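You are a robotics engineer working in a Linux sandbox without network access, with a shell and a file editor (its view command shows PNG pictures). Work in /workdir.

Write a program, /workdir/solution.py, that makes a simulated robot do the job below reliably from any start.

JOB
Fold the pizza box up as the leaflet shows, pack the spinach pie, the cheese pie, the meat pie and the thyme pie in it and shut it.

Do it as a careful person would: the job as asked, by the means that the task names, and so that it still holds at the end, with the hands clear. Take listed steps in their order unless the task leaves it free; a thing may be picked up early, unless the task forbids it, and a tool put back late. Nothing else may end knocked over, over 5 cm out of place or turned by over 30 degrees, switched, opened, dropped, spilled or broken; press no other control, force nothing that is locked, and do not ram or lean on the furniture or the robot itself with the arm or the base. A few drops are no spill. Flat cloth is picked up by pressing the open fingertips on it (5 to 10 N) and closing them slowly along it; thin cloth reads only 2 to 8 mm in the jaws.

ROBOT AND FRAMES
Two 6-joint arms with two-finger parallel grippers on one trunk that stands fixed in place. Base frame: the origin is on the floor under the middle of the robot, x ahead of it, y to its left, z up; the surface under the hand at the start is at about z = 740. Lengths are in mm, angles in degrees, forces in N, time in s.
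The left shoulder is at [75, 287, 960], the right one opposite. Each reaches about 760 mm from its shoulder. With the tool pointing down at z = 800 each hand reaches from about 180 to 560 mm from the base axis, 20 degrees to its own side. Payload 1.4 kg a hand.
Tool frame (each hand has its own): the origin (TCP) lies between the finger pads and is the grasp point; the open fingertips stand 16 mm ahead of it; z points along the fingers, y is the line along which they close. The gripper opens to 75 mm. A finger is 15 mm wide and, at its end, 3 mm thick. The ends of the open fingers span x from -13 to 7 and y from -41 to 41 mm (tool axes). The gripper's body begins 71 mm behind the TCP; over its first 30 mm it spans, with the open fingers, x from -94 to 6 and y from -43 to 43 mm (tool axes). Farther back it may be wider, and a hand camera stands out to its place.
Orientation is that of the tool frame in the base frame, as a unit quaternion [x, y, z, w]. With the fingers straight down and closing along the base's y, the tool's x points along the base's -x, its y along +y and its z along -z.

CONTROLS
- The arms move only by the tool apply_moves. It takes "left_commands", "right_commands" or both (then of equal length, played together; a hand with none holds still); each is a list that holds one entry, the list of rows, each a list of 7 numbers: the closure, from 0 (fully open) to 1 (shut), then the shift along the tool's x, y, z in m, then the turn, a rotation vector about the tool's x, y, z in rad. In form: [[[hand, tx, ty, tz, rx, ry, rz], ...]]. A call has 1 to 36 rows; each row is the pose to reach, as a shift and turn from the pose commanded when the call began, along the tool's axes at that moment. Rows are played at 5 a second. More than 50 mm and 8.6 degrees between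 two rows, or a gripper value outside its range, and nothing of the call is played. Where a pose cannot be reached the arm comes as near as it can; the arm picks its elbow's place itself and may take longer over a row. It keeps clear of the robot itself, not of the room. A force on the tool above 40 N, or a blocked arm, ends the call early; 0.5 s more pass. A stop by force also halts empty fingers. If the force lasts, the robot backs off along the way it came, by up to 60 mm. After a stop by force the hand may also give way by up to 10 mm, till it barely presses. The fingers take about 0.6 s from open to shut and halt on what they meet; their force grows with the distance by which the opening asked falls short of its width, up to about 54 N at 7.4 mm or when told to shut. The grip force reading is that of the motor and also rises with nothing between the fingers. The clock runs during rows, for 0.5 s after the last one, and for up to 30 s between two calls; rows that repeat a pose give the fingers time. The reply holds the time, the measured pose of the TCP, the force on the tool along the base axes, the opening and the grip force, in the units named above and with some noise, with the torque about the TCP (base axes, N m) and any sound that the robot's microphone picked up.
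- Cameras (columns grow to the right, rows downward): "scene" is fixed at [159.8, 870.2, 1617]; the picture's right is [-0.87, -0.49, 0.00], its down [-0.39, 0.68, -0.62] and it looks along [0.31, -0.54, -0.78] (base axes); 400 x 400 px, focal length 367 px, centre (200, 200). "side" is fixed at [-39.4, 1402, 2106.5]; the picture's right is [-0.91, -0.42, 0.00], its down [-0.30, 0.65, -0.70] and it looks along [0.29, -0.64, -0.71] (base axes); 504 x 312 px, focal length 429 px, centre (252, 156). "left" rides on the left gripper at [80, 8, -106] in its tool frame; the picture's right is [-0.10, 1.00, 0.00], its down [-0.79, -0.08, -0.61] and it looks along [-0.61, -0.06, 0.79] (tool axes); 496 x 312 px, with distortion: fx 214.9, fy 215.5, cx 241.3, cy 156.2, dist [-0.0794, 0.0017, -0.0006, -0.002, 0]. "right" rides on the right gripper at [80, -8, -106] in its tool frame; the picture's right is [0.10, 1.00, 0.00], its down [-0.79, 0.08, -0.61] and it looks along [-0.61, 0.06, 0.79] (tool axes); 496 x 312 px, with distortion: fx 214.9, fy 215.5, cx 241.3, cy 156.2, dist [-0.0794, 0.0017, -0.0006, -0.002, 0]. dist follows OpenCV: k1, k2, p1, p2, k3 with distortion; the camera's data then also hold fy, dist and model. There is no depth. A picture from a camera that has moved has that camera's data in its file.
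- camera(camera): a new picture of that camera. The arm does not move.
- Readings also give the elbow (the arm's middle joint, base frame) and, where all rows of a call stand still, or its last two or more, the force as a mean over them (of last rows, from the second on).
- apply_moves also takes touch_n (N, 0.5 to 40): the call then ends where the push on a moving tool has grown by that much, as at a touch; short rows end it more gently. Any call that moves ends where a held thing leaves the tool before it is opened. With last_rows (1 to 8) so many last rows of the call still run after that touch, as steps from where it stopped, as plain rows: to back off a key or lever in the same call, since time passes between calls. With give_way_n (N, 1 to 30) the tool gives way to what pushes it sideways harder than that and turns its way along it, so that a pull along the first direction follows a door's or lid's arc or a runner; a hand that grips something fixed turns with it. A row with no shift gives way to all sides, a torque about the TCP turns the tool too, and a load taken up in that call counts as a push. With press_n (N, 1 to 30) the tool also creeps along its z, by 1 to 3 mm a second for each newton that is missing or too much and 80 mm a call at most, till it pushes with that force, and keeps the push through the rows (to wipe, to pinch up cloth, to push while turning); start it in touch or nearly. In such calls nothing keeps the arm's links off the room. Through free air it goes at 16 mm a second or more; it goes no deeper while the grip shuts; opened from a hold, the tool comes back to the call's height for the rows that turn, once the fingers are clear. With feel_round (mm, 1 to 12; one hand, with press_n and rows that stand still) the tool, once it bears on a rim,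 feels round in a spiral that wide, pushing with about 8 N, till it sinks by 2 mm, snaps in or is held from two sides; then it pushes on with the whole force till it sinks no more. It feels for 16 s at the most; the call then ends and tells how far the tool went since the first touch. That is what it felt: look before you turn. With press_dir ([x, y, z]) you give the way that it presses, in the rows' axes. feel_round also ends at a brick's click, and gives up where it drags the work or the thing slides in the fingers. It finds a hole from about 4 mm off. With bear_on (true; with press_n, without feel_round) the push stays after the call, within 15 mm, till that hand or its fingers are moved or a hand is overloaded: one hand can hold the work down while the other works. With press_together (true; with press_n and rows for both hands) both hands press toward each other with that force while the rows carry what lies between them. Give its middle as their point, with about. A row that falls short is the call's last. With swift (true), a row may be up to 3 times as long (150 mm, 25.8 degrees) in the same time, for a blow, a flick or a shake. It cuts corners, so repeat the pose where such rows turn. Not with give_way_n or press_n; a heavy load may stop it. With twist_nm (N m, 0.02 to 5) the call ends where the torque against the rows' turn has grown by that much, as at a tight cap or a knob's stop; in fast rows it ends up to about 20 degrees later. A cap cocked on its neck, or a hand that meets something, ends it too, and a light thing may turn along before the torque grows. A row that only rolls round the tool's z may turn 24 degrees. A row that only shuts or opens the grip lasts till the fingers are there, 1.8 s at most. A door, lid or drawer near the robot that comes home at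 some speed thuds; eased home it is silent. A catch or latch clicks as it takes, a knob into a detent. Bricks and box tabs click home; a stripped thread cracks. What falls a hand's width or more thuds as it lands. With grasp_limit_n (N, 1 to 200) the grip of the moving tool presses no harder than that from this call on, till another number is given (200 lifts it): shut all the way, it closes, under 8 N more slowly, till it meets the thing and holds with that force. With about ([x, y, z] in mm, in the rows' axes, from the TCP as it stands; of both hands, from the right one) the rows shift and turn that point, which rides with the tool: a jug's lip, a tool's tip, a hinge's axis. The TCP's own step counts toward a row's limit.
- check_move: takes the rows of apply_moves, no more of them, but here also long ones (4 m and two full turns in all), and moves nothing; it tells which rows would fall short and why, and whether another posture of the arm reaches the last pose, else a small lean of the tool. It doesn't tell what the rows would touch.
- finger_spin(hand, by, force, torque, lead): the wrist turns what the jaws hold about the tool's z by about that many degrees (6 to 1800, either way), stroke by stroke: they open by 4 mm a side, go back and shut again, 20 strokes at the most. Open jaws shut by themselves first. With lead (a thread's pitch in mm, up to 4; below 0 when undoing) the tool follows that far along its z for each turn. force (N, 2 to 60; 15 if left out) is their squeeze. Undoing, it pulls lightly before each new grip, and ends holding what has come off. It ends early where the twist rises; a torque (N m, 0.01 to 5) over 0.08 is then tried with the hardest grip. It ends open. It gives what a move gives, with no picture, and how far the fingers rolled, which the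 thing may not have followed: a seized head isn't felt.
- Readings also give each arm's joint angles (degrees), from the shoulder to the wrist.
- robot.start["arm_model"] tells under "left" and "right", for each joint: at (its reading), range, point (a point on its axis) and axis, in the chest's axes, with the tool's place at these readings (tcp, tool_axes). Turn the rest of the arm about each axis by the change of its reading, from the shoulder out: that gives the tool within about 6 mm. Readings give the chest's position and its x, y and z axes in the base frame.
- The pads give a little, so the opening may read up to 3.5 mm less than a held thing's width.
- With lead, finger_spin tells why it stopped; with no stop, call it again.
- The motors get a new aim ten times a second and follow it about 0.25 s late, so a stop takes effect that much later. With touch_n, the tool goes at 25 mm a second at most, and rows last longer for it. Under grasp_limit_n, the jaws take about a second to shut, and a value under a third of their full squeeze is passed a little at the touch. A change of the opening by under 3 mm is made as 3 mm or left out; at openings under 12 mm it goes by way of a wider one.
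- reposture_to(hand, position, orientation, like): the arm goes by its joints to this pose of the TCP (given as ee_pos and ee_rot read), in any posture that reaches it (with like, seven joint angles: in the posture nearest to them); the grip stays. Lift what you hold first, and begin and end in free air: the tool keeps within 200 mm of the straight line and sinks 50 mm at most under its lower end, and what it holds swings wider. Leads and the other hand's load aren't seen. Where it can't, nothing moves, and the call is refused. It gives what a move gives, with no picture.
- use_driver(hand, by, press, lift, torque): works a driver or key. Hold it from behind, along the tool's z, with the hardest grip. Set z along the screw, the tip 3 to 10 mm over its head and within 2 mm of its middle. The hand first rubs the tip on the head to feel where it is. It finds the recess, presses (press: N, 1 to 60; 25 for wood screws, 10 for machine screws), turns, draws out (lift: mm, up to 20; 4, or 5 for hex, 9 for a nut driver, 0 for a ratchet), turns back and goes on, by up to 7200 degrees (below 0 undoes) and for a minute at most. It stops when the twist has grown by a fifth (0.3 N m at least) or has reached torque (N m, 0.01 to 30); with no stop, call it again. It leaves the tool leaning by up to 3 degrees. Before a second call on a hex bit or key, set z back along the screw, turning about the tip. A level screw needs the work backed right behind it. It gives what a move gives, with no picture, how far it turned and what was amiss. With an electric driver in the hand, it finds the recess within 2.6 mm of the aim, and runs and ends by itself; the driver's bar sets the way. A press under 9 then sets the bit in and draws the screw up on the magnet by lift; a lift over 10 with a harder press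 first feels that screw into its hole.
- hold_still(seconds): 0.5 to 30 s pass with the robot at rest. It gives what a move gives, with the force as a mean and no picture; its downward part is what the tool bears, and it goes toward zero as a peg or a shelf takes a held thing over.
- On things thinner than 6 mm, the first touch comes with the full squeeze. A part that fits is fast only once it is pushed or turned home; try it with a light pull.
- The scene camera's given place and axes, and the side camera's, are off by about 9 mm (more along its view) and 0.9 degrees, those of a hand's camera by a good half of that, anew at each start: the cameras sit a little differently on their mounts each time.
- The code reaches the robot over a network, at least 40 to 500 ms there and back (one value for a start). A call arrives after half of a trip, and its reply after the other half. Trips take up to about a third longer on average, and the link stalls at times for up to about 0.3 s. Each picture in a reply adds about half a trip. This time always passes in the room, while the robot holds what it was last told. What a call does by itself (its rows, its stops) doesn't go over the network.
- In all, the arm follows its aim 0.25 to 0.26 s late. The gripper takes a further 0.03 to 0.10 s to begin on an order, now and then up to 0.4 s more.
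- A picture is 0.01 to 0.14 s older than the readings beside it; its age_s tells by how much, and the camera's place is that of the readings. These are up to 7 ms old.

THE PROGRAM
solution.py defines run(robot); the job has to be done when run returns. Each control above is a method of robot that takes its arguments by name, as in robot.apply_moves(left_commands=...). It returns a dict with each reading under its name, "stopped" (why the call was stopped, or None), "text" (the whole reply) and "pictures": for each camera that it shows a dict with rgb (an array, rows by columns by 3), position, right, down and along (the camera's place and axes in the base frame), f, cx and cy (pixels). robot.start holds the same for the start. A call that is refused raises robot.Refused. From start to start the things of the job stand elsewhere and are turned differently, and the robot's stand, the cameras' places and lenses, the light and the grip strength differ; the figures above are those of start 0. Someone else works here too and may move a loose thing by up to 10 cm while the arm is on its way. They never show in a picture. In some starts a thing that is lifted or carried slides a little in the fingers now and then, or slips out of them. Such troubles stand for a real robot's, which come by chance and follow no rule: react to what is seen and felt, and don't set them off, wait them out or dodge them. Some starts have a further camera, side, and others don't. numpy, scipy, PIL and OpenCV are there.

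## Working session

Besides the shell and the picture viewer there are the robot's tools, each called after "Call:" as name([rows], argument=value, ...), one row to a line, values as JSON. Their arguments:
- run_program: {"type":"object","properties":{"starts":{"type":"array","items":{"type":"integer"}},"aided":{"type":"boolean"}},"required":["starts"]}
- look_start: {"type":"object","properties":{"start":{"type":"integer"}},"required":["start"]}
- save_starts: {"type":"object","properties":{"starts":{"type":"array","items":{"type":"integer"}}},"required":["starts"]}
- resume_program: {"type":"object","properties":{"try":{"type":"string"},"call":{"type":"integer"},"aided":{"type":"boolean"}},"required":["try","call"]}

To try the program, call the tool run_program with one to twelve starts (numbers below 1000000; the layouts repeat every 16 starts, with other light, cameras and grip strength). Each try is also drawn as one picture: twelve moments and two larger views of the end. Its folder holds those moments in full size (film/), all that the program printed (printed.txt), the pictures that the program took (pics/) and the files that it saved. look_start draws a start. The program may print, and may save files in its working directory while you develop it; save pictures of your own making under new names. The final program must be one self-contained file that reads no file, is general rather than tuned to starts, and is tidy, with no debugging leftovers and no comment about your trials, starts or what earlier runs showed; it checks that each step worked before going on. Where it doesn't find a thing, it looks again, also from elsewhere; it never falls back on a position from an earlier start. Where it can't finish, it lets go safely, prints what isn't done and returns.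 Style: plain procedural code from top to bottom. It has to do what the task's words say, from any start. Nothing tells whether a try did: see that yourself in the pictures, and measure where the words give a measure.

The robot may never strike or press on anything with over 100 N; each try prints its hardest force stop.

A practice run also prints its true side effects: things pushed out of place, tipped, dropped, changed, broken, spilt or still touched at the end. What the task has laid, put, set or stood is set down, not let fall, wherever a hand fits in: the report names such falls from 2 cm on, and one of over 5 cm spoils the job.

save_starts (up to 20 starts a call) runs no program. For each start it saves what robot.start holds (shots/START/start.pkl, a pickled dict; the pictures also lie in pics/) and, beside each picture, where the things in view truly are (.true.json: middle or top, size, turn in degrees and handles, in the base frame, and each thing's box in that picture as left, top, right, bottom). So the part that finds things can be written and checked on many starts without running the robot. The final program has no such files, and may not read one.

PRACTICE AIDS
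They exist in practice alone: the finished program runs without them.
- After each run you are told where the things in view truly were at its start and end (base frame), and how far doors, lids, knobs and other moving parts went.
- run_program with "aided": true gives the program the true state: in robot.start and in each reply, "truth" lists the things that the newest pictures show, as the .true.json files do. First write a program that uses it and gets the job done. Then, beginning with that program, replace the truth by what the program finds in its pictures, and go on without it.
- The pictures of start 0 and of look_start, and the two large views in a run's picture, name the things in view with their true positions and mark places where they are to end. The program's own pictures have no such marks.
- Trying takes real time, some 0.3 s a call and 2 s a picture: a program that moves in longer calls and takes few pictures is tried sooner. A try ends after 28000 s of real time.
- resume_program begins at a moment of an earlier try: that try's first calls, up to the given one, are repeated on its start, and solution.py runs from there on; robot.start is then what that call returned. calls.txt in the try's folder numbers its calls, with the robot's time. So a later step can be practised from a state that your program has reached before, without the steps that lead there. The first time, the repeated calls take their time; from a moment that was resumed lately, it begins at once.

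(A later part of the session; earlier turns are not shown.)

Call:
run_program(starts=[17,18,20,21,23,24,26,27,28,31], aided=true)

```text
start 17: the program ran to its end; ended at 1762 s after 1534 calls; force stops 0; side effects: none; picture: runs/055_start17/film.png
truly, at the start (base frame, mm): pizza box middle [502.0, 288.0, 741.0], turned 18.0 degrees; spinach pie middle [506.0, -128.0, 754.0], turned 96.0 degrees; pizza box inside top [502.0, 289.0, 743.0], turned 18.0 degrees; cheese pie middle [418.0, -53.0, 753.0], turned -92.0 degrees; meat pie middle [508.0, -49.0, 753.0], turned 87.0 degrees; thyme pie middle [421.0, -130.0, 753.0], turned 100.0 degrees; pizza box left side middle [385.0, 249.0, 741.0], turned to 0.0 degrees (shut 90.0, open 0.0); pizza box left front ear middle [425.0, 128.0, 741.0], turned to -0.0 degrees (shut 90.0, open 0.0); pizza box left back ear middle [345.0, 370.0, 741.0], turned to 0.0 degrees (shut 90.0, open 0.0); small baking tin middle [464.0, -90.0, 746.0], turned 92.0 degrees; pizza box front wall middle [542.0, 166.0, 741.0], turned to -0.0 degrees (shut 90.0, open 0.0); pizza box wall top middle [552.0, 137.0, 741.0], turned to -0.0 degrees (shut 90.0, open 0.0); pizza box inner wall middle [561.0, 110.0, 741.0], turned to 0.0 degrees (shut 90.0, open 0.0); pizza box back wall middle [462.0, 409.0, 741.0], turned to -0.0 degrees (shut 90.0, open 0.0); pizza box left lid wing middle [315.0, 494.0, 741.0], turned to 0.0 degrees (shut 90.0, open 0.0); pizza box right side middle [619.0, 326.0, 741.0], turned to 0.0 degrees (shut 90.0, open 0.0)
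truly, at the end (base frame, mm): pizza box middle [384.0, 128.0, 741.0], turned 6.0 degrees; spinach pie middle [408.0, 166.0, 753.0], turned 52.0 degrees; pizza box inside top [383.0, 130.0, 743.0], turned 6.0 degrees; cheese pie middle [338.0, 158.0, 752.0], turned -86.0 degrees; meat pie middle [419.0, 94.0, 752.0], turned 51.0 degrees; thyme pie middle [348.0, 88.0, 752.0], turned -163.0 degrees; pizza box back wall middle [373.0, 231.0, 768.0], turned to 87.5 degrees (shut 90.0, open 0.0); pizza box left back ear middle [306.0, 219.0, 768.0], turned to 89.5 degrees (shut 90.0, open 0.0); pizza box lid middle [383.0, 136.0, 797.0], turned to 91.2 degrees (shut 90.0, open 0.0); pizza box left lid wing middle [291.0, 122.0, 776.0], turned to 89.3 degrees (shut 90.0, open 0.0); pizza box right lid wing middle [475.0, 141.0, 776.0], turned to 88.0 degrees (shut 90.0, open 0.0); pizza box left side middle [287.0, 118.0, 768.0], turned to 89.6 degrees (shut 90.0, open 0.0); pizza box right side middle [480.0, 139.0, 768.0], turned to 89.6 degrees (shut 90.0, open 0.0); small baking tin middle [477.0, -91.0, 746.0], turned 92.0 degrees; pizza box wall top middle [394.0, 30.0, 795.0], turned to 86.4 degrees (shut 90.0, open 0.0); pizza box lid flap middle [393.0, 39.0, 777.0], turned to 88.3 degrees (shut 90.0, open 0.0)
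truly, parts that move: pizza box left side turns from 90 (shut) to 0 (open) degrees: 0 at the start, 0 to 121.3 on the way, 89.6 at the end; pizza box left front ear turns from 90 (shut) to 0 (open) degrees: -0 at the start, -1.3 to 145.2 on the way, 89.6 at the end; pizza box left back ear turns from 90 (shut) to 0 (open) degrees: 0 at the start, 0 to 144.7 on the way, 89.5 at the end; pizza box front wall turns from 90 (shut) to 0 (open) degrees: -0 at the start, -1.2 to 90.5 on the way, 89.5 at the end; pizza box wall top turns from 90 (shut) to 0 (open) degrees: -0 at the start, -0.3 to 98.3 on the way, 86.4 at the end; pizza box inner wall turns from 90 (shut) to 0 (open) degrees: 0 at the start, 0 to 109.9 on the way, 92.8 at the end; pizza box back wall turns from 90 (shut) to 0 (open) degrees: -0 at the start, -1.2 to 90.5 on the way, 87.5 at the end; pizza box left lid wing turns from 90 (shut) to 0 (open) degrees: 0 at the start, -1.3 to 157.4 on the way, 89.3 at the end
0 1 2 3 4 5 6 7 8 9

start 18: the program ran to its end; ended at 1980 s after 1812 calls; force stops 0; side effects: pie sheet was pushed out of place; cheese pie was let fall 4 cm into its place; picture: runs/055_start18/film.png
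truly, at the start (base frame, mm): pizza box middle [499.0, 130.0, 741.0], turned 15.0 degrees; spinach pie middle [522.0, -225.0, 754.0], turned 98.0 degrees; pizza box inside top [499.0, 132.0, 743.0], turned 15.0 degrees; cheese pie middle [433.0, -152.0, 753.0], turned -90.0 degrees; meat pie middle [523.0, -146.0, 753.0], turned 89.0 degrees; thyme pie middle [438.0, -230.0, 753.0], turned 102.0 degrees; pizza box left side middle [380.0, 98.0, 741.0], turned to 0.0 degrees (shut 90.0, open 0.0); pizza box left back ear middle [347.0, 221.0, 741.0], turned to 0.0 degrees (shut 90.0, open 0.0); pizza box left front ear middle [414.0, -25.0, 741.0], turned to -0.0 degrees (shut 90.0, open 0.0); pizza box left lid wing middle [323.0, 346.0, 741.0], turned to 0.0 degrees (shut 90.0, open 0.0); pizza box back wall middle [466.0, 254.0, 741.0], turned to -0.0 degrees (shut 90.0, open 0.0); pizza box front wall middle [533.0, 6.0, 741.0], turned to -0.0 degrees (shut 90.0, open 0.0); pizza box wall top middle [541.0, -22.0, 741.0], turned to -0.0 degrees (shut 90.0, open 0.0); pizza box inner wall middle [549.0, -51.0, 741.0], turned to 0.0 degrees (shut 90.0, open 0.0); pizza box lid middle [433.0, 373.0, 741.0], turned to 0.0 degrees (shut 90.0, open 0.0); small baking tin middle [480.0, -188.0, 746.0], turned 94.0 degrees
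truly, at the end (base frame, mm): pizza box middle [383.0, 124.0, 741.0], turned 6.0 degrees; spinach pie middle [405.0, 162.0, 753.0], turned 58.0 degrees; pizza box inside top [383.0, 126.0, 743.0], turned 6.0 degrees; cheese pie middle [360.0, -54.0, 749.0], turned -64.0 degrees; meat pie middle [487.0, -60.0, 753.0], turned 119.0 degrees; thyme pie middle [457.0, -174.0, 753.0], turned 133.0 degrees; pizza box lid flap middle [350.0, 438.0, 867.0], turned to 87.7 degrees (shut 90.0, open 0.0); pizza box lid middle [358.0, 360.0, 806.0], turned to -1.7 degrees (shut 90.0, open 0.0); pizza box left lid wing middle [267.0, 344.0, 827.0], turned to 89.3 degrees (shut 90.0, open 0.0); pizza box right lid wing middle [450.0, 363.0, 827.0], turned to 92.3 degrees (shut 90.0, open 0.0); pizza box back wall middle [370.0, 249.0, 753.0], turned to 26.7 degrees (shut 90.0, open 0.0); pizza box left back ear middle [305.0, 218.0, 768.0], turned to 84.6 degrees (shut 90.0, open 0.0); pizza box right back ear middle [440.0, 232.0, 768.0], turned to 84.7 degrees (shut 90.0, open 0.0); pizza box left side middle [287.0, 114.0, 768.0], turned to 89.1 degrees (shut 90.0, open 0.0); pizza box right side middle [479.0, 134.0, 768.0], turned to 89.1 degrees (shut 90.0, open 0.0); small baking tin middle [469.0, -114.0, 746.0], turned 125.0 degrees
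truly, parts that move: pizza box left side turns from 90 (shut) to 0 (open) degrees: 0 at the start, 0 to 117.9 on the way, 89.1 at the end; pizza box left back ear turns from 90 (shut) to 0 (open) degrees: 0 at the start, 0 to 145 on the way, 84.6 at the end; pizza box left front ear turns from 90 (shut) to 0 (open) degrees: -0 at the start, -1.5 to 145.7 on the way, 89.6 at the end; pizza box left lid wing turns from 90 (shut) to 0 (open) degrees: 0 at the start, 0 to 157.3 on the way, 89.3 at the end; pizza box back wall turns from 90 (shut) to 0 (open) degrees: -0 at the start, -1.6 to 80.8 on the way, 26.7 at the end; pizza box front wall turns from 90 (shut) to 0 (open) degrees: -0 at the start, -2.1 to 90.5 on the way, 89.5 at the end; pizza box wall top turns from 90 (shut) to 0 (open) degrees: -0 at the start, -0.2 to 98.5 on the way, 88.9 at the end; pizza box inner wall turns from 90 (shut) to 0 (open) degrees: 0 at the start, -0.1 to 106.9 on the way, 90.3 at the end
0 1 2 3 4 5 6 F(the cheese pie does not get into the box) F(the cheese pie does not get into the box) F(the cheese pie does not get into the box)

start 20: the program ran to its end; ended at 804 s after 706 calls; force stops 0; side effects: none; picture: runs/055_start20/film.png
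truly, at the start (base frame, mm): pizza box middle [386.0, 135.0, 741.0], turned 20.0 degrees; spinach pie middle [414.0, -330.0, 754.0], turned 28.0 degrees; pizza box inside top [385.0, 137.0, 743.0], turned 20.0 degrees; cheese pie middle [451.0, -221.0, 753.0], turned -160.0 degrees; meat pie middle [487.0, -303.0, 753.0], turned 19.0 degrees; thyme pie middle [380.0, -252.0, 753.0], turned 32.0 degrees; pizza box left side middle [271.0, 92.0, 741.0], turned to 0.0 degrees (shut 90.0, open 0.0); pizza box left front ear middle [315.0, -27.0, 741.0], turned to -0.0 degrees (shut 90.0, open 0.0); pizza box front wall middle [431.0, 15.0, 741.0], turned to -0.0 degrees (shut 90.0, open 0.0); pizza box wall top middle [441.0, -13.0, 741.0], turned to -0.0 degrees (shut 90.0, open 0.0); pizza box left back ear middle [226.0, 212.0, 741.0], turned to 0.0 degrees (shut 90.0, open 0.0); small baking tin middle [434.0, -278.0, 746.0], turned 24.0 degrees; pizza box inner wall middle [451.0, -41.0, 741.0], turned to 0.0 degrees (shut 90.0, open 0.0); pizza box back wall middle [341.0, 255.0, 741.0], turned to -0.0 degrees (shut 90.0, open 0.0); pizza box right side middle [501.0, 178.0, 741.0], turned to 0.0 degrees (shut 90.0, open 0.0); pizza box right front ear middle [546.0, 58.0, 741.0], turned to -0.0 degrees (shut 90.0, open 0.0)
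truly, at the end (base frame, mm): pizza box middle [388.0, 114.0, 741.0], turned 6.0 degrees; spinach pie middle [414.0, -330.0, 754.0], turned 28.0 degrees; pizza box inside top [388.0, 115.0, 743.0], turned 6.0 degrees; cheese pie middle [451.0, -221.0, 753.0], turned -160.0 degrees; meat pie middle [487.0, -303.0, 753.0], turned 19.0 degrees; thyme pie middle [380.0, -252.0, 753.0], turned 32.0 degrees; pizza box lid middle [361.0, 363.0, 741.0], turned to -0.0 degrees (shut 90.0, open 0.0); pizza box lid flap middle [348.0, 481.0, 742.0], turned to 0.0 degrees (shut 90.0, open 0.0); pizza box left lid wing middle [248.0, 355.0, 742.0], turned to 0.3 degrees (shut 90.0, open 0.0); pizza box right lid wing middle [473.0, 379.0, 742.0], turned to 0.3 degrees (shut 90.0, open 0.0); small baking tin middle [434.0, -278.0, 746.0], turned 24.0 degrees; pizza box back wall middle [374.0, 241.0, 741.0], turned to 0.0 degrees (shut 90.0, open 0.0); pizza box left back ear middle [306.0, 206.0, 772.0], turned to 84.1 degrees (shut 90.0, open 0.0); pizza box right back ear middle [446.0, 222.0, 770.0], turned to 84.3 degrees (shut 90.0, open 0.0); pizza box left side middle [289.0, 103.0, 768.0], turned to 82.4 degrees (shut 90.0, open 0.0); pizza box right side middle [486.0, 124.0, 768.0], turned to 86.5 degrees (shut 90.0, open 0.0)
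truly, parts that move: pizza box left side turns from 90 (shut) to 0 (open) degrees: 0 at the start, 0 to 138.8 on the way, 82.4 at the end; pizza box left front ear turns from 90 (shut) to 0 (open) degrees: -0 at the start, -6.3 to 145.4 on the way, 85.1 at the end; pizza box front wall turns from 90 (shut) to 0 (open) degrees: -0 at the start, -1.7 to 90.5 on the way, 51.8 at the end; pizza box wall top turns from 90 (shut) to 0 (open) degrees: -0 at the start, -0.3 to 71.6 on the way, 32.4 at the end; pizza box left back ear turns from 90 (shut) to 0 (open) degrees: 0 at the start, -6.5 to 144.5 on the way, 84.1 at the end; pizza box inner wall turns from 90 (shut) to 0 (open) degrees: 0 at the start, 0 to 121 on the way, 69.9 at the end; pizza box back wall turns from 90 (shut) to 0 (open) degrees: -0 at the start, -1.2 to 2.1 on the way, 0 at the end; pizza box right side turns from 90 (shut) to 0 (open) degrees: 0 at the start, 0 to 149.4 on the way, 86.5 at the end
0 1 2 3 F(the front wall does not stay rolled over) F(the front wall does not stay rolled over) F(the front wall does not stay rolled over)

start 21: the program ran to its end; ended at 1468 s after 1334 calls; force stops 0; side effects: none; picture: runs/055_start21/film.png
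truly, at the start (base frame, mm): pizza box middle [290.0, 153.0, 741.0], turned 6.0 degrees; spinach pie middle [331.0, -185.0, 754.0], turned -139.0 degrees; pizza box inside top [290.0, 154.0, 743.0], turned 6.0 degrees; cheese pie middle [319.0, -300.0, 753.0], turned 33.0 degrees; meat pie middle [265.0, -228.0, 753.0], turned -148.0 degrees; thyme pie middle [382.0, -253.0, 753.0], turned -135.0 degrees; pizza box front wall middle [303.0, 25.0, 741.0], turned to -0.0 degrees (shut 90.0, open 0.0); pizza box wall top middle [306.0, -5.0, 741.0], turned to -0.0 degrees (shut 90.0, open 0.0); pizza box inner wall middle [309.0, -34.0, 741.0], turned to 0.0 degrees (shut 90.0, open 0.0); small baking tin middle [323.0, -241.0, 746.0], turned -143.0 degrees; pizza box left front ear middle [181.0, 13.0, 741.0], turned to -0.0 degrees (shut 90.0, open 0.0); pizza box right front ear middle [426.0, 38.0, 741.0], turned to -0.0 degrees (shut 90.0, open 0.0); pizza box left side middle [168.0, 140.0, 741.0], turned to 0.0 degrees (shut 90.0, open 0.0); pizza box right side middle [413.0, 165.0, 741.0], turned to 0.0 degrees (shut 90.0, open 0.0); pizza box back wall middle [278.0, 280.0, 741.0], turned to -0.0 degrees (shut 90.0, open 0.0); pizza box left back ear middle [155.0, 267.0, 741.0], turned to 0.0 degrees (shut 90.0, open 0.0)
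truly, at the end (base frame, mm): pizza box middle [385.0, 122.0, 741.0], turned 5.0 degrees; spinach pie middle [407.0, 155.0, 753.0], turned -128.0 degrees; pizza box inside top [384.0, 124.0, 743.0], turned 5.0 degrees; cheese pie middle [339.0, 153.0, 752.0], turned 84.0 degrees; meat pie middle [419.0, 90.0, 752.0], turned -39.0 degrees; thyme pie middle [348.0, 83.0, 752.0], turned -99.0 degrees; small baking tin middle [323.0, -241.0, 746.0], turned -143.0 degrees; pizza box back wall middle [376.0, 225.0, 768.0], turned to 87.6 degrees (shut 90.0, open 0.0); pizza box left back ear middle [309.0, 215.0, 768.0], turned to 89.5 degrees (shut 90.0, open 0.0); pizza box right back ear middle [443.0, 227.0, 768.0], turned to 89.5 degrees (shut 90.0, open 0.0); pizza box lid middle [384.0, 130.0, 796.0], turned to 91.7 degrees (shut 90.0, open 0.0); pizza box left lid wing middle [293.0, 118.0, 775.0], turned to 89.8 degrees (shut 90.0, open 0.0); pizza box right lid wing middle [477.0, 134.0, 775.0], turned to 88.1 degrees (shut 90.0, open 0.0); pizza box left side middle [288.0, 114.0, 768.0], turned to 89.6 degrees (shut 90.0, open 0.0); pizza box right side middle [481.0, 131.0, 768.0], turned to 89.6 degrees (shut 90.0, open 0.0); pizza box wall top middle [393.0, 24.0, 795.0], turned to 81.9 degrees (shut 90.0, open 0.0)
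truly, parts that move: pizza box front wall turns from 90 (shut) to 0 (open) degrees: -0 at the start, -0.9 to 90.5 on the way, 89.5 at the end; pizza box wall top turns from 90 (shut) to 0 (open) degrees: -0 at the start, -0.4 to 98.4 on the way, 81.9 at the end; pizza box inner wall turns from 90 (shut) to 0 (open) degrees: 0 at the start, 0 to 110.2 on the way, 97.3 at the end; pizza box left front ear turns from 90 (shut) to 0 (open) degrees: -0 at the start, -6.3 to 144.4 on the way, 89.6 at the end; pizza box right front ear turns from 90 (shut) to 0 (open) degrees: -0 at the start, -31.4 to 144.8 on the way, 89.6 at the end; pizza box left side turns from 90 (shut) to 0 (open) degrees: 0 at the start, 0 to 138.7 on the way, 89.6 at the end; pizza box right side turns from 90 (shut) to 0 (open) degrees: 0 at the start, 0 to 149.1 on the way, 89.6 at the end; pizza box back wall turns from 90 (shut) to 0 (open) degrees: -0 at the start, -0.7 to 87.6 on the way, 87.6 at the end
0 1 2 3 4 5 6 7 8 9

start 23: the program ran to its end; ended at 1648 s after 1165 calls; force stops 1, the hardest at 40 N; side effects: none; picture: runs/055_start23/film.png
truly, at the start (base frame, mm): pizza box middle [378.0, 158.0, 741.0], turned -20.0 degrees; spinach pie middle [419.0, -172.0, 754.0], turned -114.0 degrees; pizza box inside top [378.0, 160.0, 743.0], turned -20.0 degrees; cheese pie middle [457.0, -281.0, 753.0], turned 58.0 degrees; meat pie middle [377.0, -238.0, 753.0], turned -123.0 degrees; thyme pie middle [494.0, -212.0, 753.0], turned -110.0 degrees; pizza box front wall middle [335.0, 37.0, 741.0], turned to -0.0 degrees (shut 90.0, open 0.0); pizza box left side middle [262.0, 199.0, 741.0], turned to 0.0 degrees (shut 90.0, open 0.0); pizza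 box left front ear middle [219.0, 79.0, 741.0], turned to -0.0 degrees (shut 90.0, open 0.0); pizza box wall top middle [325.0, 9.0, 741.0], turned to -0.0 degrees (shut 90.0, open 0.0); pizza box inner wall middle [315.0, -19.0, 741.0], turned to 0.0 degrees (shut 90.0, open 0.0); pizza box right side middle [494.0, 117.0, 741.0], turned to 0.0 degrees (shut 90.0, open 0.0); pizza box right front ear middle [451.0, -4.0, 741.0], turned to -0.0 degrees (shut 90.0, open 0.0); pizza box back wall middle [421.0, 279.0, 741.0], turned to -0.0 degrees (shut 90.0, open 0.0); pizza box left back ear middle [305.0, 319.0, 741.0], turned to 0.0 degrees (shut 90.0, open 0.0); small baking tin middle [436.0, -225.0, 746.0], turned -118.0 degrees
truly, at the end (base frame, mm): pizza box middle [394.0, 126.0, 741.0], turned 6.0 degrees; spinach pie middle [424.0, 161.0, 753.0], turned -130.0 degrees; pizza box inside top [394.0, 127.0, 743.0], turned 6.0 degrees; cheese pie middle [352.0, 155.0, 752.0], turned 92.0 degrees; meat pie middle [431.0, 89.0, 752.0], turned -129.0 degrees; thyme pie middle [360.0, 84.0, 752.0], turned -90.0 degrees; pizza box back wall middle [384.0, 228.0, 768.0], turned to 87.5 degrees (shut 90.0, open 0.0); small baking tin middle [436.0, -225.0, 746.0], turned -118.0 degrees; pizza box left back ear middle [317.0, 217.0, 768.0], turned to 89.5 degrees (shut 90.0, open 0.0); pizza box right back ear middle [451.0, 230.0, 768.0], turned to 89.5 degrees (shut 90.0, open 0.0); pizza box lid middle [394.0, 133.0, 798.0], turned to 90.7 degrees (shut 90.0, open 0.0); pizza box left lid wing middle [302.0, 120.0, 777.0], turned to 90.0 degrees (shut 90.0, open 0.0); pizza box right lid wing middle [485.0, 138.0, 777.0], turned to 90.5 degrees (shut 90.0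, open 0.0); pizza box left side middle [298.0, 116.0, 768.0], turned to 89.6 degrees (shut 90.0, open 0.0); pizza box right side middle [491.0, 135.0, 768.0], turned to 89.6 degrees (shut 90.0, open 0.0); pizza box lid flap middle [403.0, 36.0, 779.0], turned to 88.7 degrees (shut 90.0, open 0.0)
truly, parts that move: pizza box front wall turns from 90 (shut) to 0 (open) degrees: -0 at the start, -0.1 to 90.6 on the way, 89.5 at the end; pizza box left side turns from 90 (shut) to 0 (open) degrees: 0 at the start, 0 to 138.7 on the way, 89.6 at the end; pizza box left front ear turns from 90 (shut) to 0 (open) degrees: -0 at the start, -6.1 to 145.3 on the way, 89.6 at the end; pizza box wall top turns from 90 (shut) to 0 (open) degrees: -0 at the start, -0.3 to 98.4 on the way, 86 at the end; pizza box inner wall turns from 90 (shut) to 0 (open) degrees: 0 at the start, 0 to 110 on the way, 93.2 at the end; pizza box right side turns from 90 (shut) to 0 (open) degrees: 0 at the start, 0 to 138 on the way, 89.6 at the end; pizza box right front ear turns from 90 (shut) to 0 (open) degrees: -0 at the start, -5 to 145.4 on the way, 89.6 at the end; pizza box back wall turns from 90 (shut) to 0 (open) degrees: -0 at the start, -0.7 to 87.5 on the way, 87.5 at the end
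0 1 2 3 4 5 6 7 8 9

start 24: the program ran to its end; ended at 1013 s after 781 calls; force stops 1, the hardest at 40 N; side effects: pie sheet was pushed out of place; picture: runs/055_start24/film.png
truly, at the start (base frame, mm): pizza box middle [335.0, 235.0, 741.0], turned 23.0 degrees; spinach pie middle [466.0, -114.0, 754.0], turned 140.0 degrees; pizza box inside top [335.0, 236.0, 743.0], turned 23.0 degrees; cheese pie middle [351.0, -122.0, 753.0], turned -48.0 degrees; meat pie middle [413.0, -57.0, 753.0], turned 131.0 degrees; thyme pie middle [407.0, -176.0, 753.0], turned 144.0 degrees; pizza box left front ear middle [272.0, 69.0, 741.0], turned to -0.0 degrees (shut 90.0, open 0.0); pizza box front wall middle [385.0, 116.0, 741.0], turned to -0.0 degrees (shut 90.0, open 0.0); small baking tin middle [410.0, -116.0, 746.0], turned 136.0 degrees; pizza box wall top middle [397.0, 89.0, 741.0], turned to -0.0 degrees (shut 90.0, open 0.0); pizza box inner wall middle [408.0, 62.0, 741.0], turned to -0.0 degrees (shut 90.0, open 0.0); pizza box left side middle [222.0, 187.0, 741.0], turned to 0.0 degrees (shut 90.0, open 0.0); pizza box right front ear middle [498.0, 165.0, 741.0], turned to -0.0 degrees (shut 90.0, open 0.0); pizza box right side middle [449.0, 283.0, 741.0], turned to 0.0 degrees (shut 90.0, open 0.0); pizza box left back ear middle [172.0, 304.0, 741.0], turned to 0.0 degrees (shut 90.0, open 0.0); pizza box back wall middle [285.0, 353.0, 741.0], turned to -0.0 degrees (shut 90.0, open 0.0)
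truly, at the end (base frame, mm): pizza box middle [376.0, 122.0, 741.0], turned 6.0 degrees; spinach pie middle [489.0, -237.0, 754.0], turned 139.0 degrees; pizza box inside top [376.0, 123.0, 743.0], turned 6.0 degrees; cheese pie middle [374.0, -243.0, 753.0], turned -49.0 degrees; meat pie middle [437.0, -179.0, 753.0], turned 130.0 degrees; thyme pie middle [430.0, -298.0, 753.0], turned 143.0 degrees; pizza box lid middle [350.0, 372.0, 741.0], turned to -0.0 degrees (shut 90.0, open 0.0); pizza box lid flap middle [338.0, 490.0, 741.0], turned to 0.0 degrees (shut 90.0, open 0.0); pizza box right lid wing middle [462.0, 387.0, 742.0], turned to 0.5 degrees (shut 90.0, open 0.0); pizza box left lid wing middle [237.0, 364.0, 742.0], turned to 0.2 degrees (shut 90.0, open 0.0); pizza box back wall middle [363.0, 249.0, 741.0], turned to 0.0 degrees (shut 90.0, open 0.0); pizza box right back ear middle [435.0, 229.0, 771.0], turned to 84.7 degrees (shut 90.0, open 0.0); pizza box left back ear middle [295.0, 215.0, 772.0], turned to 84.8 degrees (shut 90.0, open 0.0); small baking tin middle [433.0, -238.0, 746.0], turned 135.0 degrees; box leaflet middle [647.0, 257.0, 873.0], turned -98.0 degrees; pizza box right side middle [475.0, 132.0, 768.0], turned to 84.5 degrees (shut 90.0, open 0.0)
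truly, parts that move: pizza box left front ear turns from 90 (shut) to 0 (open) degrees: -0 at the start, -4.5 to 145 on the way, 85.5 at the end; pizza box front wall turns from 90 (shut) to 0 (open) degrees: -0 at the start, -1.1 to 90.6 on the way, 52 at the end; pizza box wall top turns from 90 (shut) to 0 (open) degrees: -0 at the start, -0.3 to 70.9 on the way, 33.7 at the end; pizza box inner wall turns from 90 (shut) to 0 (open) degrees: -0 at the start, -0 to 121.5 on the way, 71.4 at the end; pizza box left side turns from 90 (shut) to 0 (open) degrees: 0 at the start, 0 to 137.6 on the way, 81.8 at the end; pizza box right front ear turns from 90 (shut) to 0 (open) degrees: -0 at the start, -12.7 to 145.5 on the way, 85.8 at the end; pizza box right side turns from 90 (shut) to 0 (open) degrees: 0 at the start, 0 to 143.7 on the way, 84.5 at the end; pizza box left back ear turns from 90 (shut) to 0 (open) degrees: 0 at the start, -4.6 to 144.9 on the way, 84.8 at the end
0 1 2 3 F(the front wall does not stay rolled over) F(the front wall does not stay rolled over) F(the front wall does not stay rolled over)

start 26: the program ran to its end; ended at 1060 s after 758 calls; force stops 0; side effects: pie sheet was pushed out of place; picture: runs/055_start26/film.png
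truly, at the start (base frame, mm): pizza box middle [417.0, 198.0, 741.0], turned 7.0 degrees; spinach pie middle [574.0, -129.0, 754.0], turned -25.0 degrees; pizza box inside top [416.0, 199.0, 743.0], turned 7.0 degrees; cheese pie middle [683.0, -93.0, 753.0], turned 147.0 degrees; meat pie middle [640.0, -171.0, 753.0], turned -34.0 degrees; thyme pie middle [615.0, -55.0, 753.0], turned -21.0 degrees; pizza box left front ear middle [310.0, 56.0, 741.0], turned to -0.0 degrees (shut 90.0, open 0.0); pizza box left side middle [294.0, 183.0, 741.0], turned to 0.0 degrees (shut 90.0, open 0.0); pizza box front wall middle [432.0, 70.0, 741.0], turned to -0.0 degrees (shut 90.0, open 0.0); pizza box wall top middle [436.0, 41.0, 741.0], turned to -0.0 degrees (shut 90.0, open 0.0); pizza box inner wall middle [439.0, 12.0, 741.0], turned to 0.0 degrees (shut 90.0, open 0.0); pizza box left back ear middle [279.0, 309.0, 741.0], turned to 0.0 degrees (shut 90.0, open 0.0); pizza box back wall middle [401.0, 325.0, 741.0], turned to -0.0 degrees (shut 90.0, open 0.0); red tin middle [460.0, -680.0, 760.0], turned -96.0 degrees; pizza box right front ear middle [554.0, 86.0, 741.0], turned to -0.0 degrees (shut 90.0, open 0.0); pizza box right side middle [539.0, 213.0, 741.0], turned to 0.0 degrees (shut 90.0, open 0.0)
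truly, at the end (base frame, mm): pizza box middle [377.0, 119.0, 742.0], turned 6.0 degrees; spinach pie middle [528.0, -182.0, 754.0], turned -26.0 degrees; pizza box inside top [377.0, 120.0, 743.0], turned 6.0 degrees; cheese pie middle [638.0, -146.0, 753.0], turned 146.0 degrees; meat pie middle [594.0, -225.0, 753.0], turned -34.0 degrees; thyme pie middle [571.0, -108.0, 753.0], turned -21.0 degrees; pizza box lid middle [353.0, 369.0, 741.0], turned to 0.1 degrees (shut 90.0, open 0.0); pizza box lid flap middle [341.0, 487.0, 742.0], turned to 0.0 degrees (shut 90.0, open 0.0); pizza box left lid wing middle [240.0, 361.0, 742.0], turned to 0.6 degrees (shut 90.0, open 0.0); pizza box right lid wing middle [465.0, 383.0, 742.0], turned to 0.8 degrees (shut 90.0, open 0.0); pizza box back wall middle [365.0, 246.0, 742.0], turned to -0.2 degrees (shut 90.0, open 0.0); pizza box left back ear middle [301.0, 212.0, 767.0], turned to 85.2 degrees (shut 90.0, open 0.0); pizza box right back ear middle [434.0, 226.0, 768.0], turned to 84.7 degrees (shut 90.0, open 0.0); pizza box left side middle [282.0, 109.0, 768.0], turned to 91.3 degrees (shut 90.0, open 0.0); pizza box right side middle [473.0, 128.0, 768.0], turned to 89.6 degrees (shut 90.0, open 0.0); red tin middle [460.0, -680.0, 760.0], turned -96.0 degrees
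truly, parts that move: pizza box left front ear turns from 90 (shut) to 0 (open) degrees: -0 at the start, -4.6 to 144.9 on the way, 89.6 at the end; pizza box left side turns from 90 (shut) to 0 (open) degrees: 0 at the start, 0 to 137.7 on the way, 91.3 at the end; pizza box front wall turns from 90 (shut) to 0 (open) degrees: -0 at the start, -0.9 to 90.5 on the way, 89.5 at the end; pizza box wall top turns from 90 (shut) to 0 (open) degrees: -0 at the start, -0.3 to 98.2 on the way, 93.1 at the end; pizza box inner wall turns from 90 (shut) to 0 (open) degrees: 0 at the start, 0 to 108 on the way, 86.1 at the end; pizza box left back ear turns from 90 (shut) to 0 (open) degrees: 0 at the start, -4.7 to 144.9 on the way, 85.2 at the end; pizza box back wall turns from 90 (shut) to 0 (open) degrees: -0 at the start, -1.8 to 2.2 on the way, -0.2 at the end; pizza box right front ear turns from 90 (shut) to 0 (open) degrees: -0 at the start, -34.7 to 145.6 on the way, 89.6 at the end
0 1 2 3 F(the front wall's tabs do not click home) F(the front wall's tabs do not click home) F(the front wall's tabs do not click home)

start 27: the program ran to its end; ended at 1617 s after 1261 calls; force stops 0; side effects: none; picture: runs/055_start27/film.png
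truly, at the start (base frame, mm): pizza box middle [491.0, 208.0, 741.0], turned 3.0 degrees; spinach pie middle [533.0, -212.0, 754.0], turned 84.0 degrees; pizza box inside top [491.0, 210.0, 743.0], turned 3.0 degrees; cheese pie middle [462.0, -120.0, 753.0], turned -104.0 degrees; meat pie middle [551.0, -135.0, 753.0], turned 75.0 degrees; thyme pie middle [449.0, -197.0, 753.0], turned 88.0 degrees; pizza box left front ear middle [376.0, 73.0, 741.0], turned to -0.0 degrees (shut 90.0, open 0.0); pizza box left side middle [368.0, 201.0, 741.0], turned to 0.0 degrees (shut 90.0, open 0.0); pizza box front wall middle [499.0, 80.0, 741.0], turned to -0.0 degrees (shut 90.0, open 0.0); pizza box wall top middle [501.0, 50.0, 741.0], turned to -0.0 degrees (shut 90.0, open 0.0); pizza box inner wall middle [502.0, 21.0, 741.0], turned to 0.0 degrees (shut 90.0, open 0.0); red tin middle [460.0, -730.0, 760.0], turned -96.0 degrees; pizza box left back ear middle [361.0, 328.0, 741.0], turned to 0.0 degrees (shut 90.0, open 0.0); pizza box back wall middle [484.0, 336.0, 741.0], turned to -0.0 degrees (shut 90.0, open 0.0); pizza box right front ear middle [622.0, 88.0, 741.0], turned to -0.0 degrees (shut 90.0, open 0.0); pizza box right side middle [614.0, 215.0, 741.0], turned to 0.0 degrees (shut 90.0, open 0.0)
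truly, at the end (base frame, mm): pizza box middle [400.0, 122.0, 741.0], turned 6.0 degrees; spinach pie middle [426.0, 158.0, 753.0], turned 52.0 degrees; pizza box inside top [400.0, 124.0, 743.0], turned 6.0 degrees; cheese pie middle [353.0, 151.0, 752.0], turned -83.0 degrees; meat pie middle [434.0, 89.0, 752.0], turned 141.0 degrees; thyme pie middle [364.0, 78.0, 752.0], turned 94.0 degrees; pizza box back wall middle [389.0, 224.0, 768.0], turned to 87.5 degrees (shut 90.0, open 0.0); pizza box left back ear middle [322.0, 212.0, 768.0], turned to 89.5 degrees (shut 90.0, open 0.0); pizza box right back ear middle [456.0, 227.0, 768.0], turned to 89.5 degrees (shut 90.0, open 0.0); pizza box lid middle [399.0, 129.0, 797.0], turned to 90.8 degrees (shut 90.0, open 0.0); small baking tin middle [508.0, -170.0, 746.0], turned 80.0 degrees; pizza box left lid wing middle [308.0, 115.0, 776.0], turned to 89.8 degrees (shut 90.0, open 0.0); pizza box right lid wing middle [491.0, 135.0, 776.0], turned to 91.0 degrees (shut 90.0, open 0.0); pizza box left side middle [304.0, 111.0, 768.0], turned to 89.8 degrees (shut 90.0, open 0.0); pizza box right side middle [496.0, 133.0, 768.0], turned to 89.6 degrees (shut 90.0, open 0.0); pizza box lid flap middle [410.0, 32.0, 778.0], turned to 88.7 degrees (shut 90.0, open 0.0)
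truly, parts that move: pizza box left front ear turns from 90 (shut) to 0 (open) degrees: -0 at the start, -5.2 to 145.1 on the way, 89.6 at the end; pizza box left side turns from 90 (shut) to 0 (open) degrees: 0 at the start, 0 to 138.1 on the way, 89.8 at the end; pizza box front wall turns from 90 (shut) to 0 (open) degrees: -0 at the start, -0.7 to 90.6 on the way, 89.5 at the end; pizza box wall top turns from 90 (shut) to 0 (open) degrees: -0 at the start, -0.3 to 98.5 on the way, 90.4 at the end; pizza box inner wall turns from 90 (shut) to 0 (open) degrees: 0 at the start, 0 to 110.1 on the way, 88.8 at the end; pizza box left back ear turns from 90 (shut) to 0 (open) degrees: 0 at the start, -5.3 to 144.5 on the way, 89.5 at the end; pizza box back wall turns from 90 (shut) to 0 (open) degrees: -0 at the start, -0.6 to 88.6 on the way, 87.5 at the end; pizza box right front ear turns from 90 (shut) to 0 (open) degrees: -0 at the start, -11.6 to 145.2 on the way, 89.6 at the end
0 1 2 3 4 5 6 7 8 9

start 28: the program ran to its end; ended at 1698 s after 1277 calls; force stops 0; side effects: none; picture: runs/055_start28/film.png
truly, at the start (base frame, mm): pizza box middle [424.0, 150.0, 741.0], turned 8.0 degrees; spinach pie middle [377.0, -192.0, 754.0], turned -163.0 degrees; pizza box inside top [423.0, 152.0, 743.0], turned 8.0 degrees; cheese pie middle [320.0, -292.0, 753.0], turned 9.0 degrees; meat pie middle [300.0, -205.0, 753.0], turned -172.0 degrees; thyme pie middle [396.0, -275.0, 753.0], turned -159.0 degrees; pizza box left front ear middle [320.0, 7.0, 741.0], turned to -0.0 degrees (shut 90.0, open 0.0); pizza box left side middle [302.0, 133.0, 741.0], turned to 0.0 degrees (shut 90.0, open 0.0); small baking tin middle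 [348.0, -240.0, 746.0], turned -167.0 degrees; pizza box front wall middle [442.0, 23.0, 741.0], turned to -0.0 degrees (shut 90.0, open 0.0); pizza box wall top middle [446.0, -6.0, 741.0], turned to -0.0 degrees (shut 90.0, open 0.0); pizza box inner wall middle [450.0, -35.0, 741.0], turned to 0.0 degrees (shut 90.0, open 0.0); pizza box left back ear middle [284.0, 259.0, 741.0], turned to 0.0 degrees (shut 90.0, open 0.0); pizza box back wall middle [406.0, 277.0, 741.0], turned to -0.0 degrees (shut 90.0, open 0.0); pizza box right front ear middle [563.0, 41.0, 741.0], turned to -0.0 degrees (shut 90.0, open 0.0); pizza box right side middle [546.0, 167.0, 741.0], turned to 0.0 degrees (shut 90.0, open 0.0)
truly, at the end (base frame, mm): pizza box middle [373.0, 123.0, 741.0], turned 8.0 degrees; pizza box inside top [373.0, 125.0, 743.0], turned 8.0 degrees; small baking tin middle [348.0, -240.0, 746.0], turned -167.0 degrees; pizza box back wall middle [359.0, 225.0, 768.0], turned to 87.5 degrees (shut 90.0, open 0.0); pizza box right back ear middle [427.0, 230.0, 768.0], turned to 89.5 degrees (shut 90.0, open 0.0); pizza box left back ear middle [293.0, 212.0, 768.0], turned to 89.5 degrees (shut 90.0, open 0.0); pizza box lid middle [372.0, 130.0, 796.0], turned to 91.3 degrees (shut 90.0, open 0.0); pizza box right lid wing middle [465.0, 138.0, 776.0], turned to 88.0 degrees (shut 90.0, open 0.0); pizza box left lid wing middle [281.0, 114.0, 776.0], turned to 89.6 degrees (shut 90.0, open 0.0); pizza box right side middle [469.0, 136.0, 768.0], turned to 89.6 degrees (shut 90.0, open 0.0); pizza box left side middle [277.0, 110.0, 768.0], turned to 90.0 degrees (shut 90.0, open 0.0); red tin middle [410.0, -730.0, 760.0], turned -96.0 degrees; box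 leaflet middle [702.0, 257.0, 873.0], turned -82.0 degrees; pizza box wall top middle [386.0, 25.0, 795.0], turned to 86.5 degrees (shut 90.0, open 0.0); pizza box lid flap middle [385.0, 34.0, 776.0], turned to 88.3 degrees (shut 90.0, open 0.0); pizza box inner wall middle [386.0, 29.0, 769.0], turned to 92.7 degrees (shut 90.0, open 0.0)
truly, parts that move: pizza box left front ear turns from 90 (shut) to 0 (open) degrees: -0 at the start, -6.7 to 145.6 on the way, 89.6 at the end; pizza box left side turns from 90 (shut) to 0 (open) degrees: 0 at the start, 0 to 139.1 on the way, 90 at the end; pizza box front wall turns from 90 (shut) to 0 (open) degrees: -0 at the start, -0.8 to 90.5 on the way, 89.5 at the end; pizza box wall top turns from 90 (shut) to 0 (open) degrees: -0 at the start, -0.3 to 98.2 on the way, 86.5 at the end; pizza box inner wall turns from 90 (shut) to 0 (open) degrees: 0 at the start, 0 to 110.2 on the way, 92.7 at the end; pizza box left back ear turns from 90 (shut) to 0 (open) degrees: 0 at the start, -6.8 to 145.3 on the way, 89.5 at the end; pizza box back wall turns from 90 (shut) to 0 (open) degrees: -0 at the start, -0.5 to 87.5 on the way, 87.5 at the end; pizza box right front ear turns from 90 (shut) to 0 (open) degrees: -0 at the start, -27 to 145.3 on the way, 89.6 at the end
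0 1 2 F(the far front ear does not stay in) F(the far front ear does not stay in) 3 4 5 6 7 8 9

start 31: the program ran to its end; ended at 1406 s after 1357 calls; force stops 0; side effects: none; picture: runs/055_start31/film.png
truly, at the start (base frame, mm): pizza box middle [445.0, 303.0, 741.0], turned 9.0 degrees; spinach pie middle [423.0, -107.0, 754.0], turned -16.0 degrees; pizza box inside top [444.0, 304.0, 743.0], turned 9.0 degrees; cheese pie middle [525.0, -54.0, 753.0], turned 156.0 degrees; meat pie middle [495.0, -139.0, 753.0], turned -25.0 degrees; thyme pie middle [452.0, -28.0, 753.0], turned -12.0 degrees; pizza box left front ear middle [344.0, 157.0, 741.0], turned to -0.0 degrees (shut 90.0, open 0.0); pizza box left side middle [323.0, 283.0, 741.0], turned to 0.0 degrees (shut 90.0, open 0.0); pizza box front wall middle [465.0, 176.0, 741.0], turned to -0.0 degrees (shut 90.0, open 0.0); pizza box wall top middle [470.0, 146.0, 741.0], turned to -0.0 degrees (shut 90.0, open 0.0); pizza box inner wall middle [475.0, 117.0, 741.0], turned to 0.0 degrees (shut 90.0, open 0.0); red tin middle [510.0, -680.0, 760.0], turned -96.0 degrees; pizza box left back ear middle [303.0, 409.0, 741.0], turned to 0.0 degrees (shut 90.0, open 0.0); pizza box right front ear middle [587.0, 196.0, 741.0], turned to -0.0 degrees (shut 90.0, open 0.0); pizza box back wall middle [424.0, 429.0, 741.0], turned to -0.0 degrees (shut 90.0, open 0.0); small baking tin middle [473.0, -83.0, 746.0], turned -20.0 degrees
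truly, at the end (base frame, mm): pizza box middle [383.0, 171.0, 741.0], turned 6.0 degrees; pizza box inside top [383.0, 173.0, 743.0], turned 6.0 degrees; cheese pie middle [338.0, 204.0, 752.0], turned -166.0 degrees; pizza box lid middle [382.0, 178.0, 795.0], turned to 92.3 degrees (shut 90.0, open 0.0); pizza box left lid wing middle [291.0, 164.0, 774.0], turned to 89.5 degrees (shut 90.0, open 0.0); pizza box wall top middle [394.0, 73.0, 795.0], turned to 88.6 degrees (shut 90.0, open 0.0); pizza box left side middle [287.0, 160.0, 768.0], turned to 89.6 degrees (shut 90.0, open 0.0); pizza box lid flap middle [393.0, 81.0, 773.0], turned to 87.4 degrees (shut 90.0, open 0.0); pizza box right lid wing middle [475.0, 185.0, 774.0], turned to 88.1 degrees (shut 90.0, open 0.0); pizza box back wall middle [372.0, 273.0, 768.0], turned to 87.6 degrees (shut 90.0, open 0.0); pizza box inner wall middle [394.0, 77.0, 769.0], turned to 90.6 degrees (shut 90.0, open 0.0); pizza box right side middle [479.0, 182.0, 768.0], turned to 89.6 degrees (shut 90.0, open 0.0); pizza box left back ear middle [305.0, 261.0, 768.0], turned to 89.5 degrees (shut 90.0, open 0.0); pizza box front wall middle [395.0, 70.0, 768.0], turned to 89.5 degrees (shut 90.0, open 0.0); pizza box right back ear middle [439.0, 277.0, 768.0], turned to 89.5 degrees (shut 90.0, open 0.0); pizza box left front ear middle [327.0, 66.0, 768.0], turned to 89.6 degrees (shut 90.0, open 0.0)
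truly, parts that move: pizza box left front ear turns from 90 (shut) to 0 (open) degrees: -0 at the start, -2.4 to 145.7 on the way, 89.6 at the end; pizza box left side turns from 90 (shut) to 0 (open) degrees: 0 at the start, 0 to 136.2 on the way, 89.6 at the end; pizza box front wall turns from 90 (shut) to 0 (open) degrees: -0 at the start, -0.7 to 90.6 on the way, 89.5 at the end; pizza box wall top turns from 90 (shut) to 0 (open) degrees: -0 at the start, -0.2 to 98.4 on the way, 88.6 at the end; pizza box inner wall turns from 90 (shut) to 0 (open) degrees: 0 at the start, -0.1 to 109.9 on the way, 90.6 at the end; pizza box left back ear turns from 90 (shut) to 0 (open) degrees: 0 at the start, -2.5 to 144.7 on the way, 89.5 at the end; pizza box right front ear turns from 90 (shut) to 0 (open) degrees: -0 at the start, -12.9 to 145.5 on the way, 89.6 at the end; pizza box back wall turns from 90 (shut) to 0 (open) degrees: -0 at the start, -1.7 to 87.6 on the way, 87.6 at the end
0 1 2 3 4 5 6 7 8 9
```

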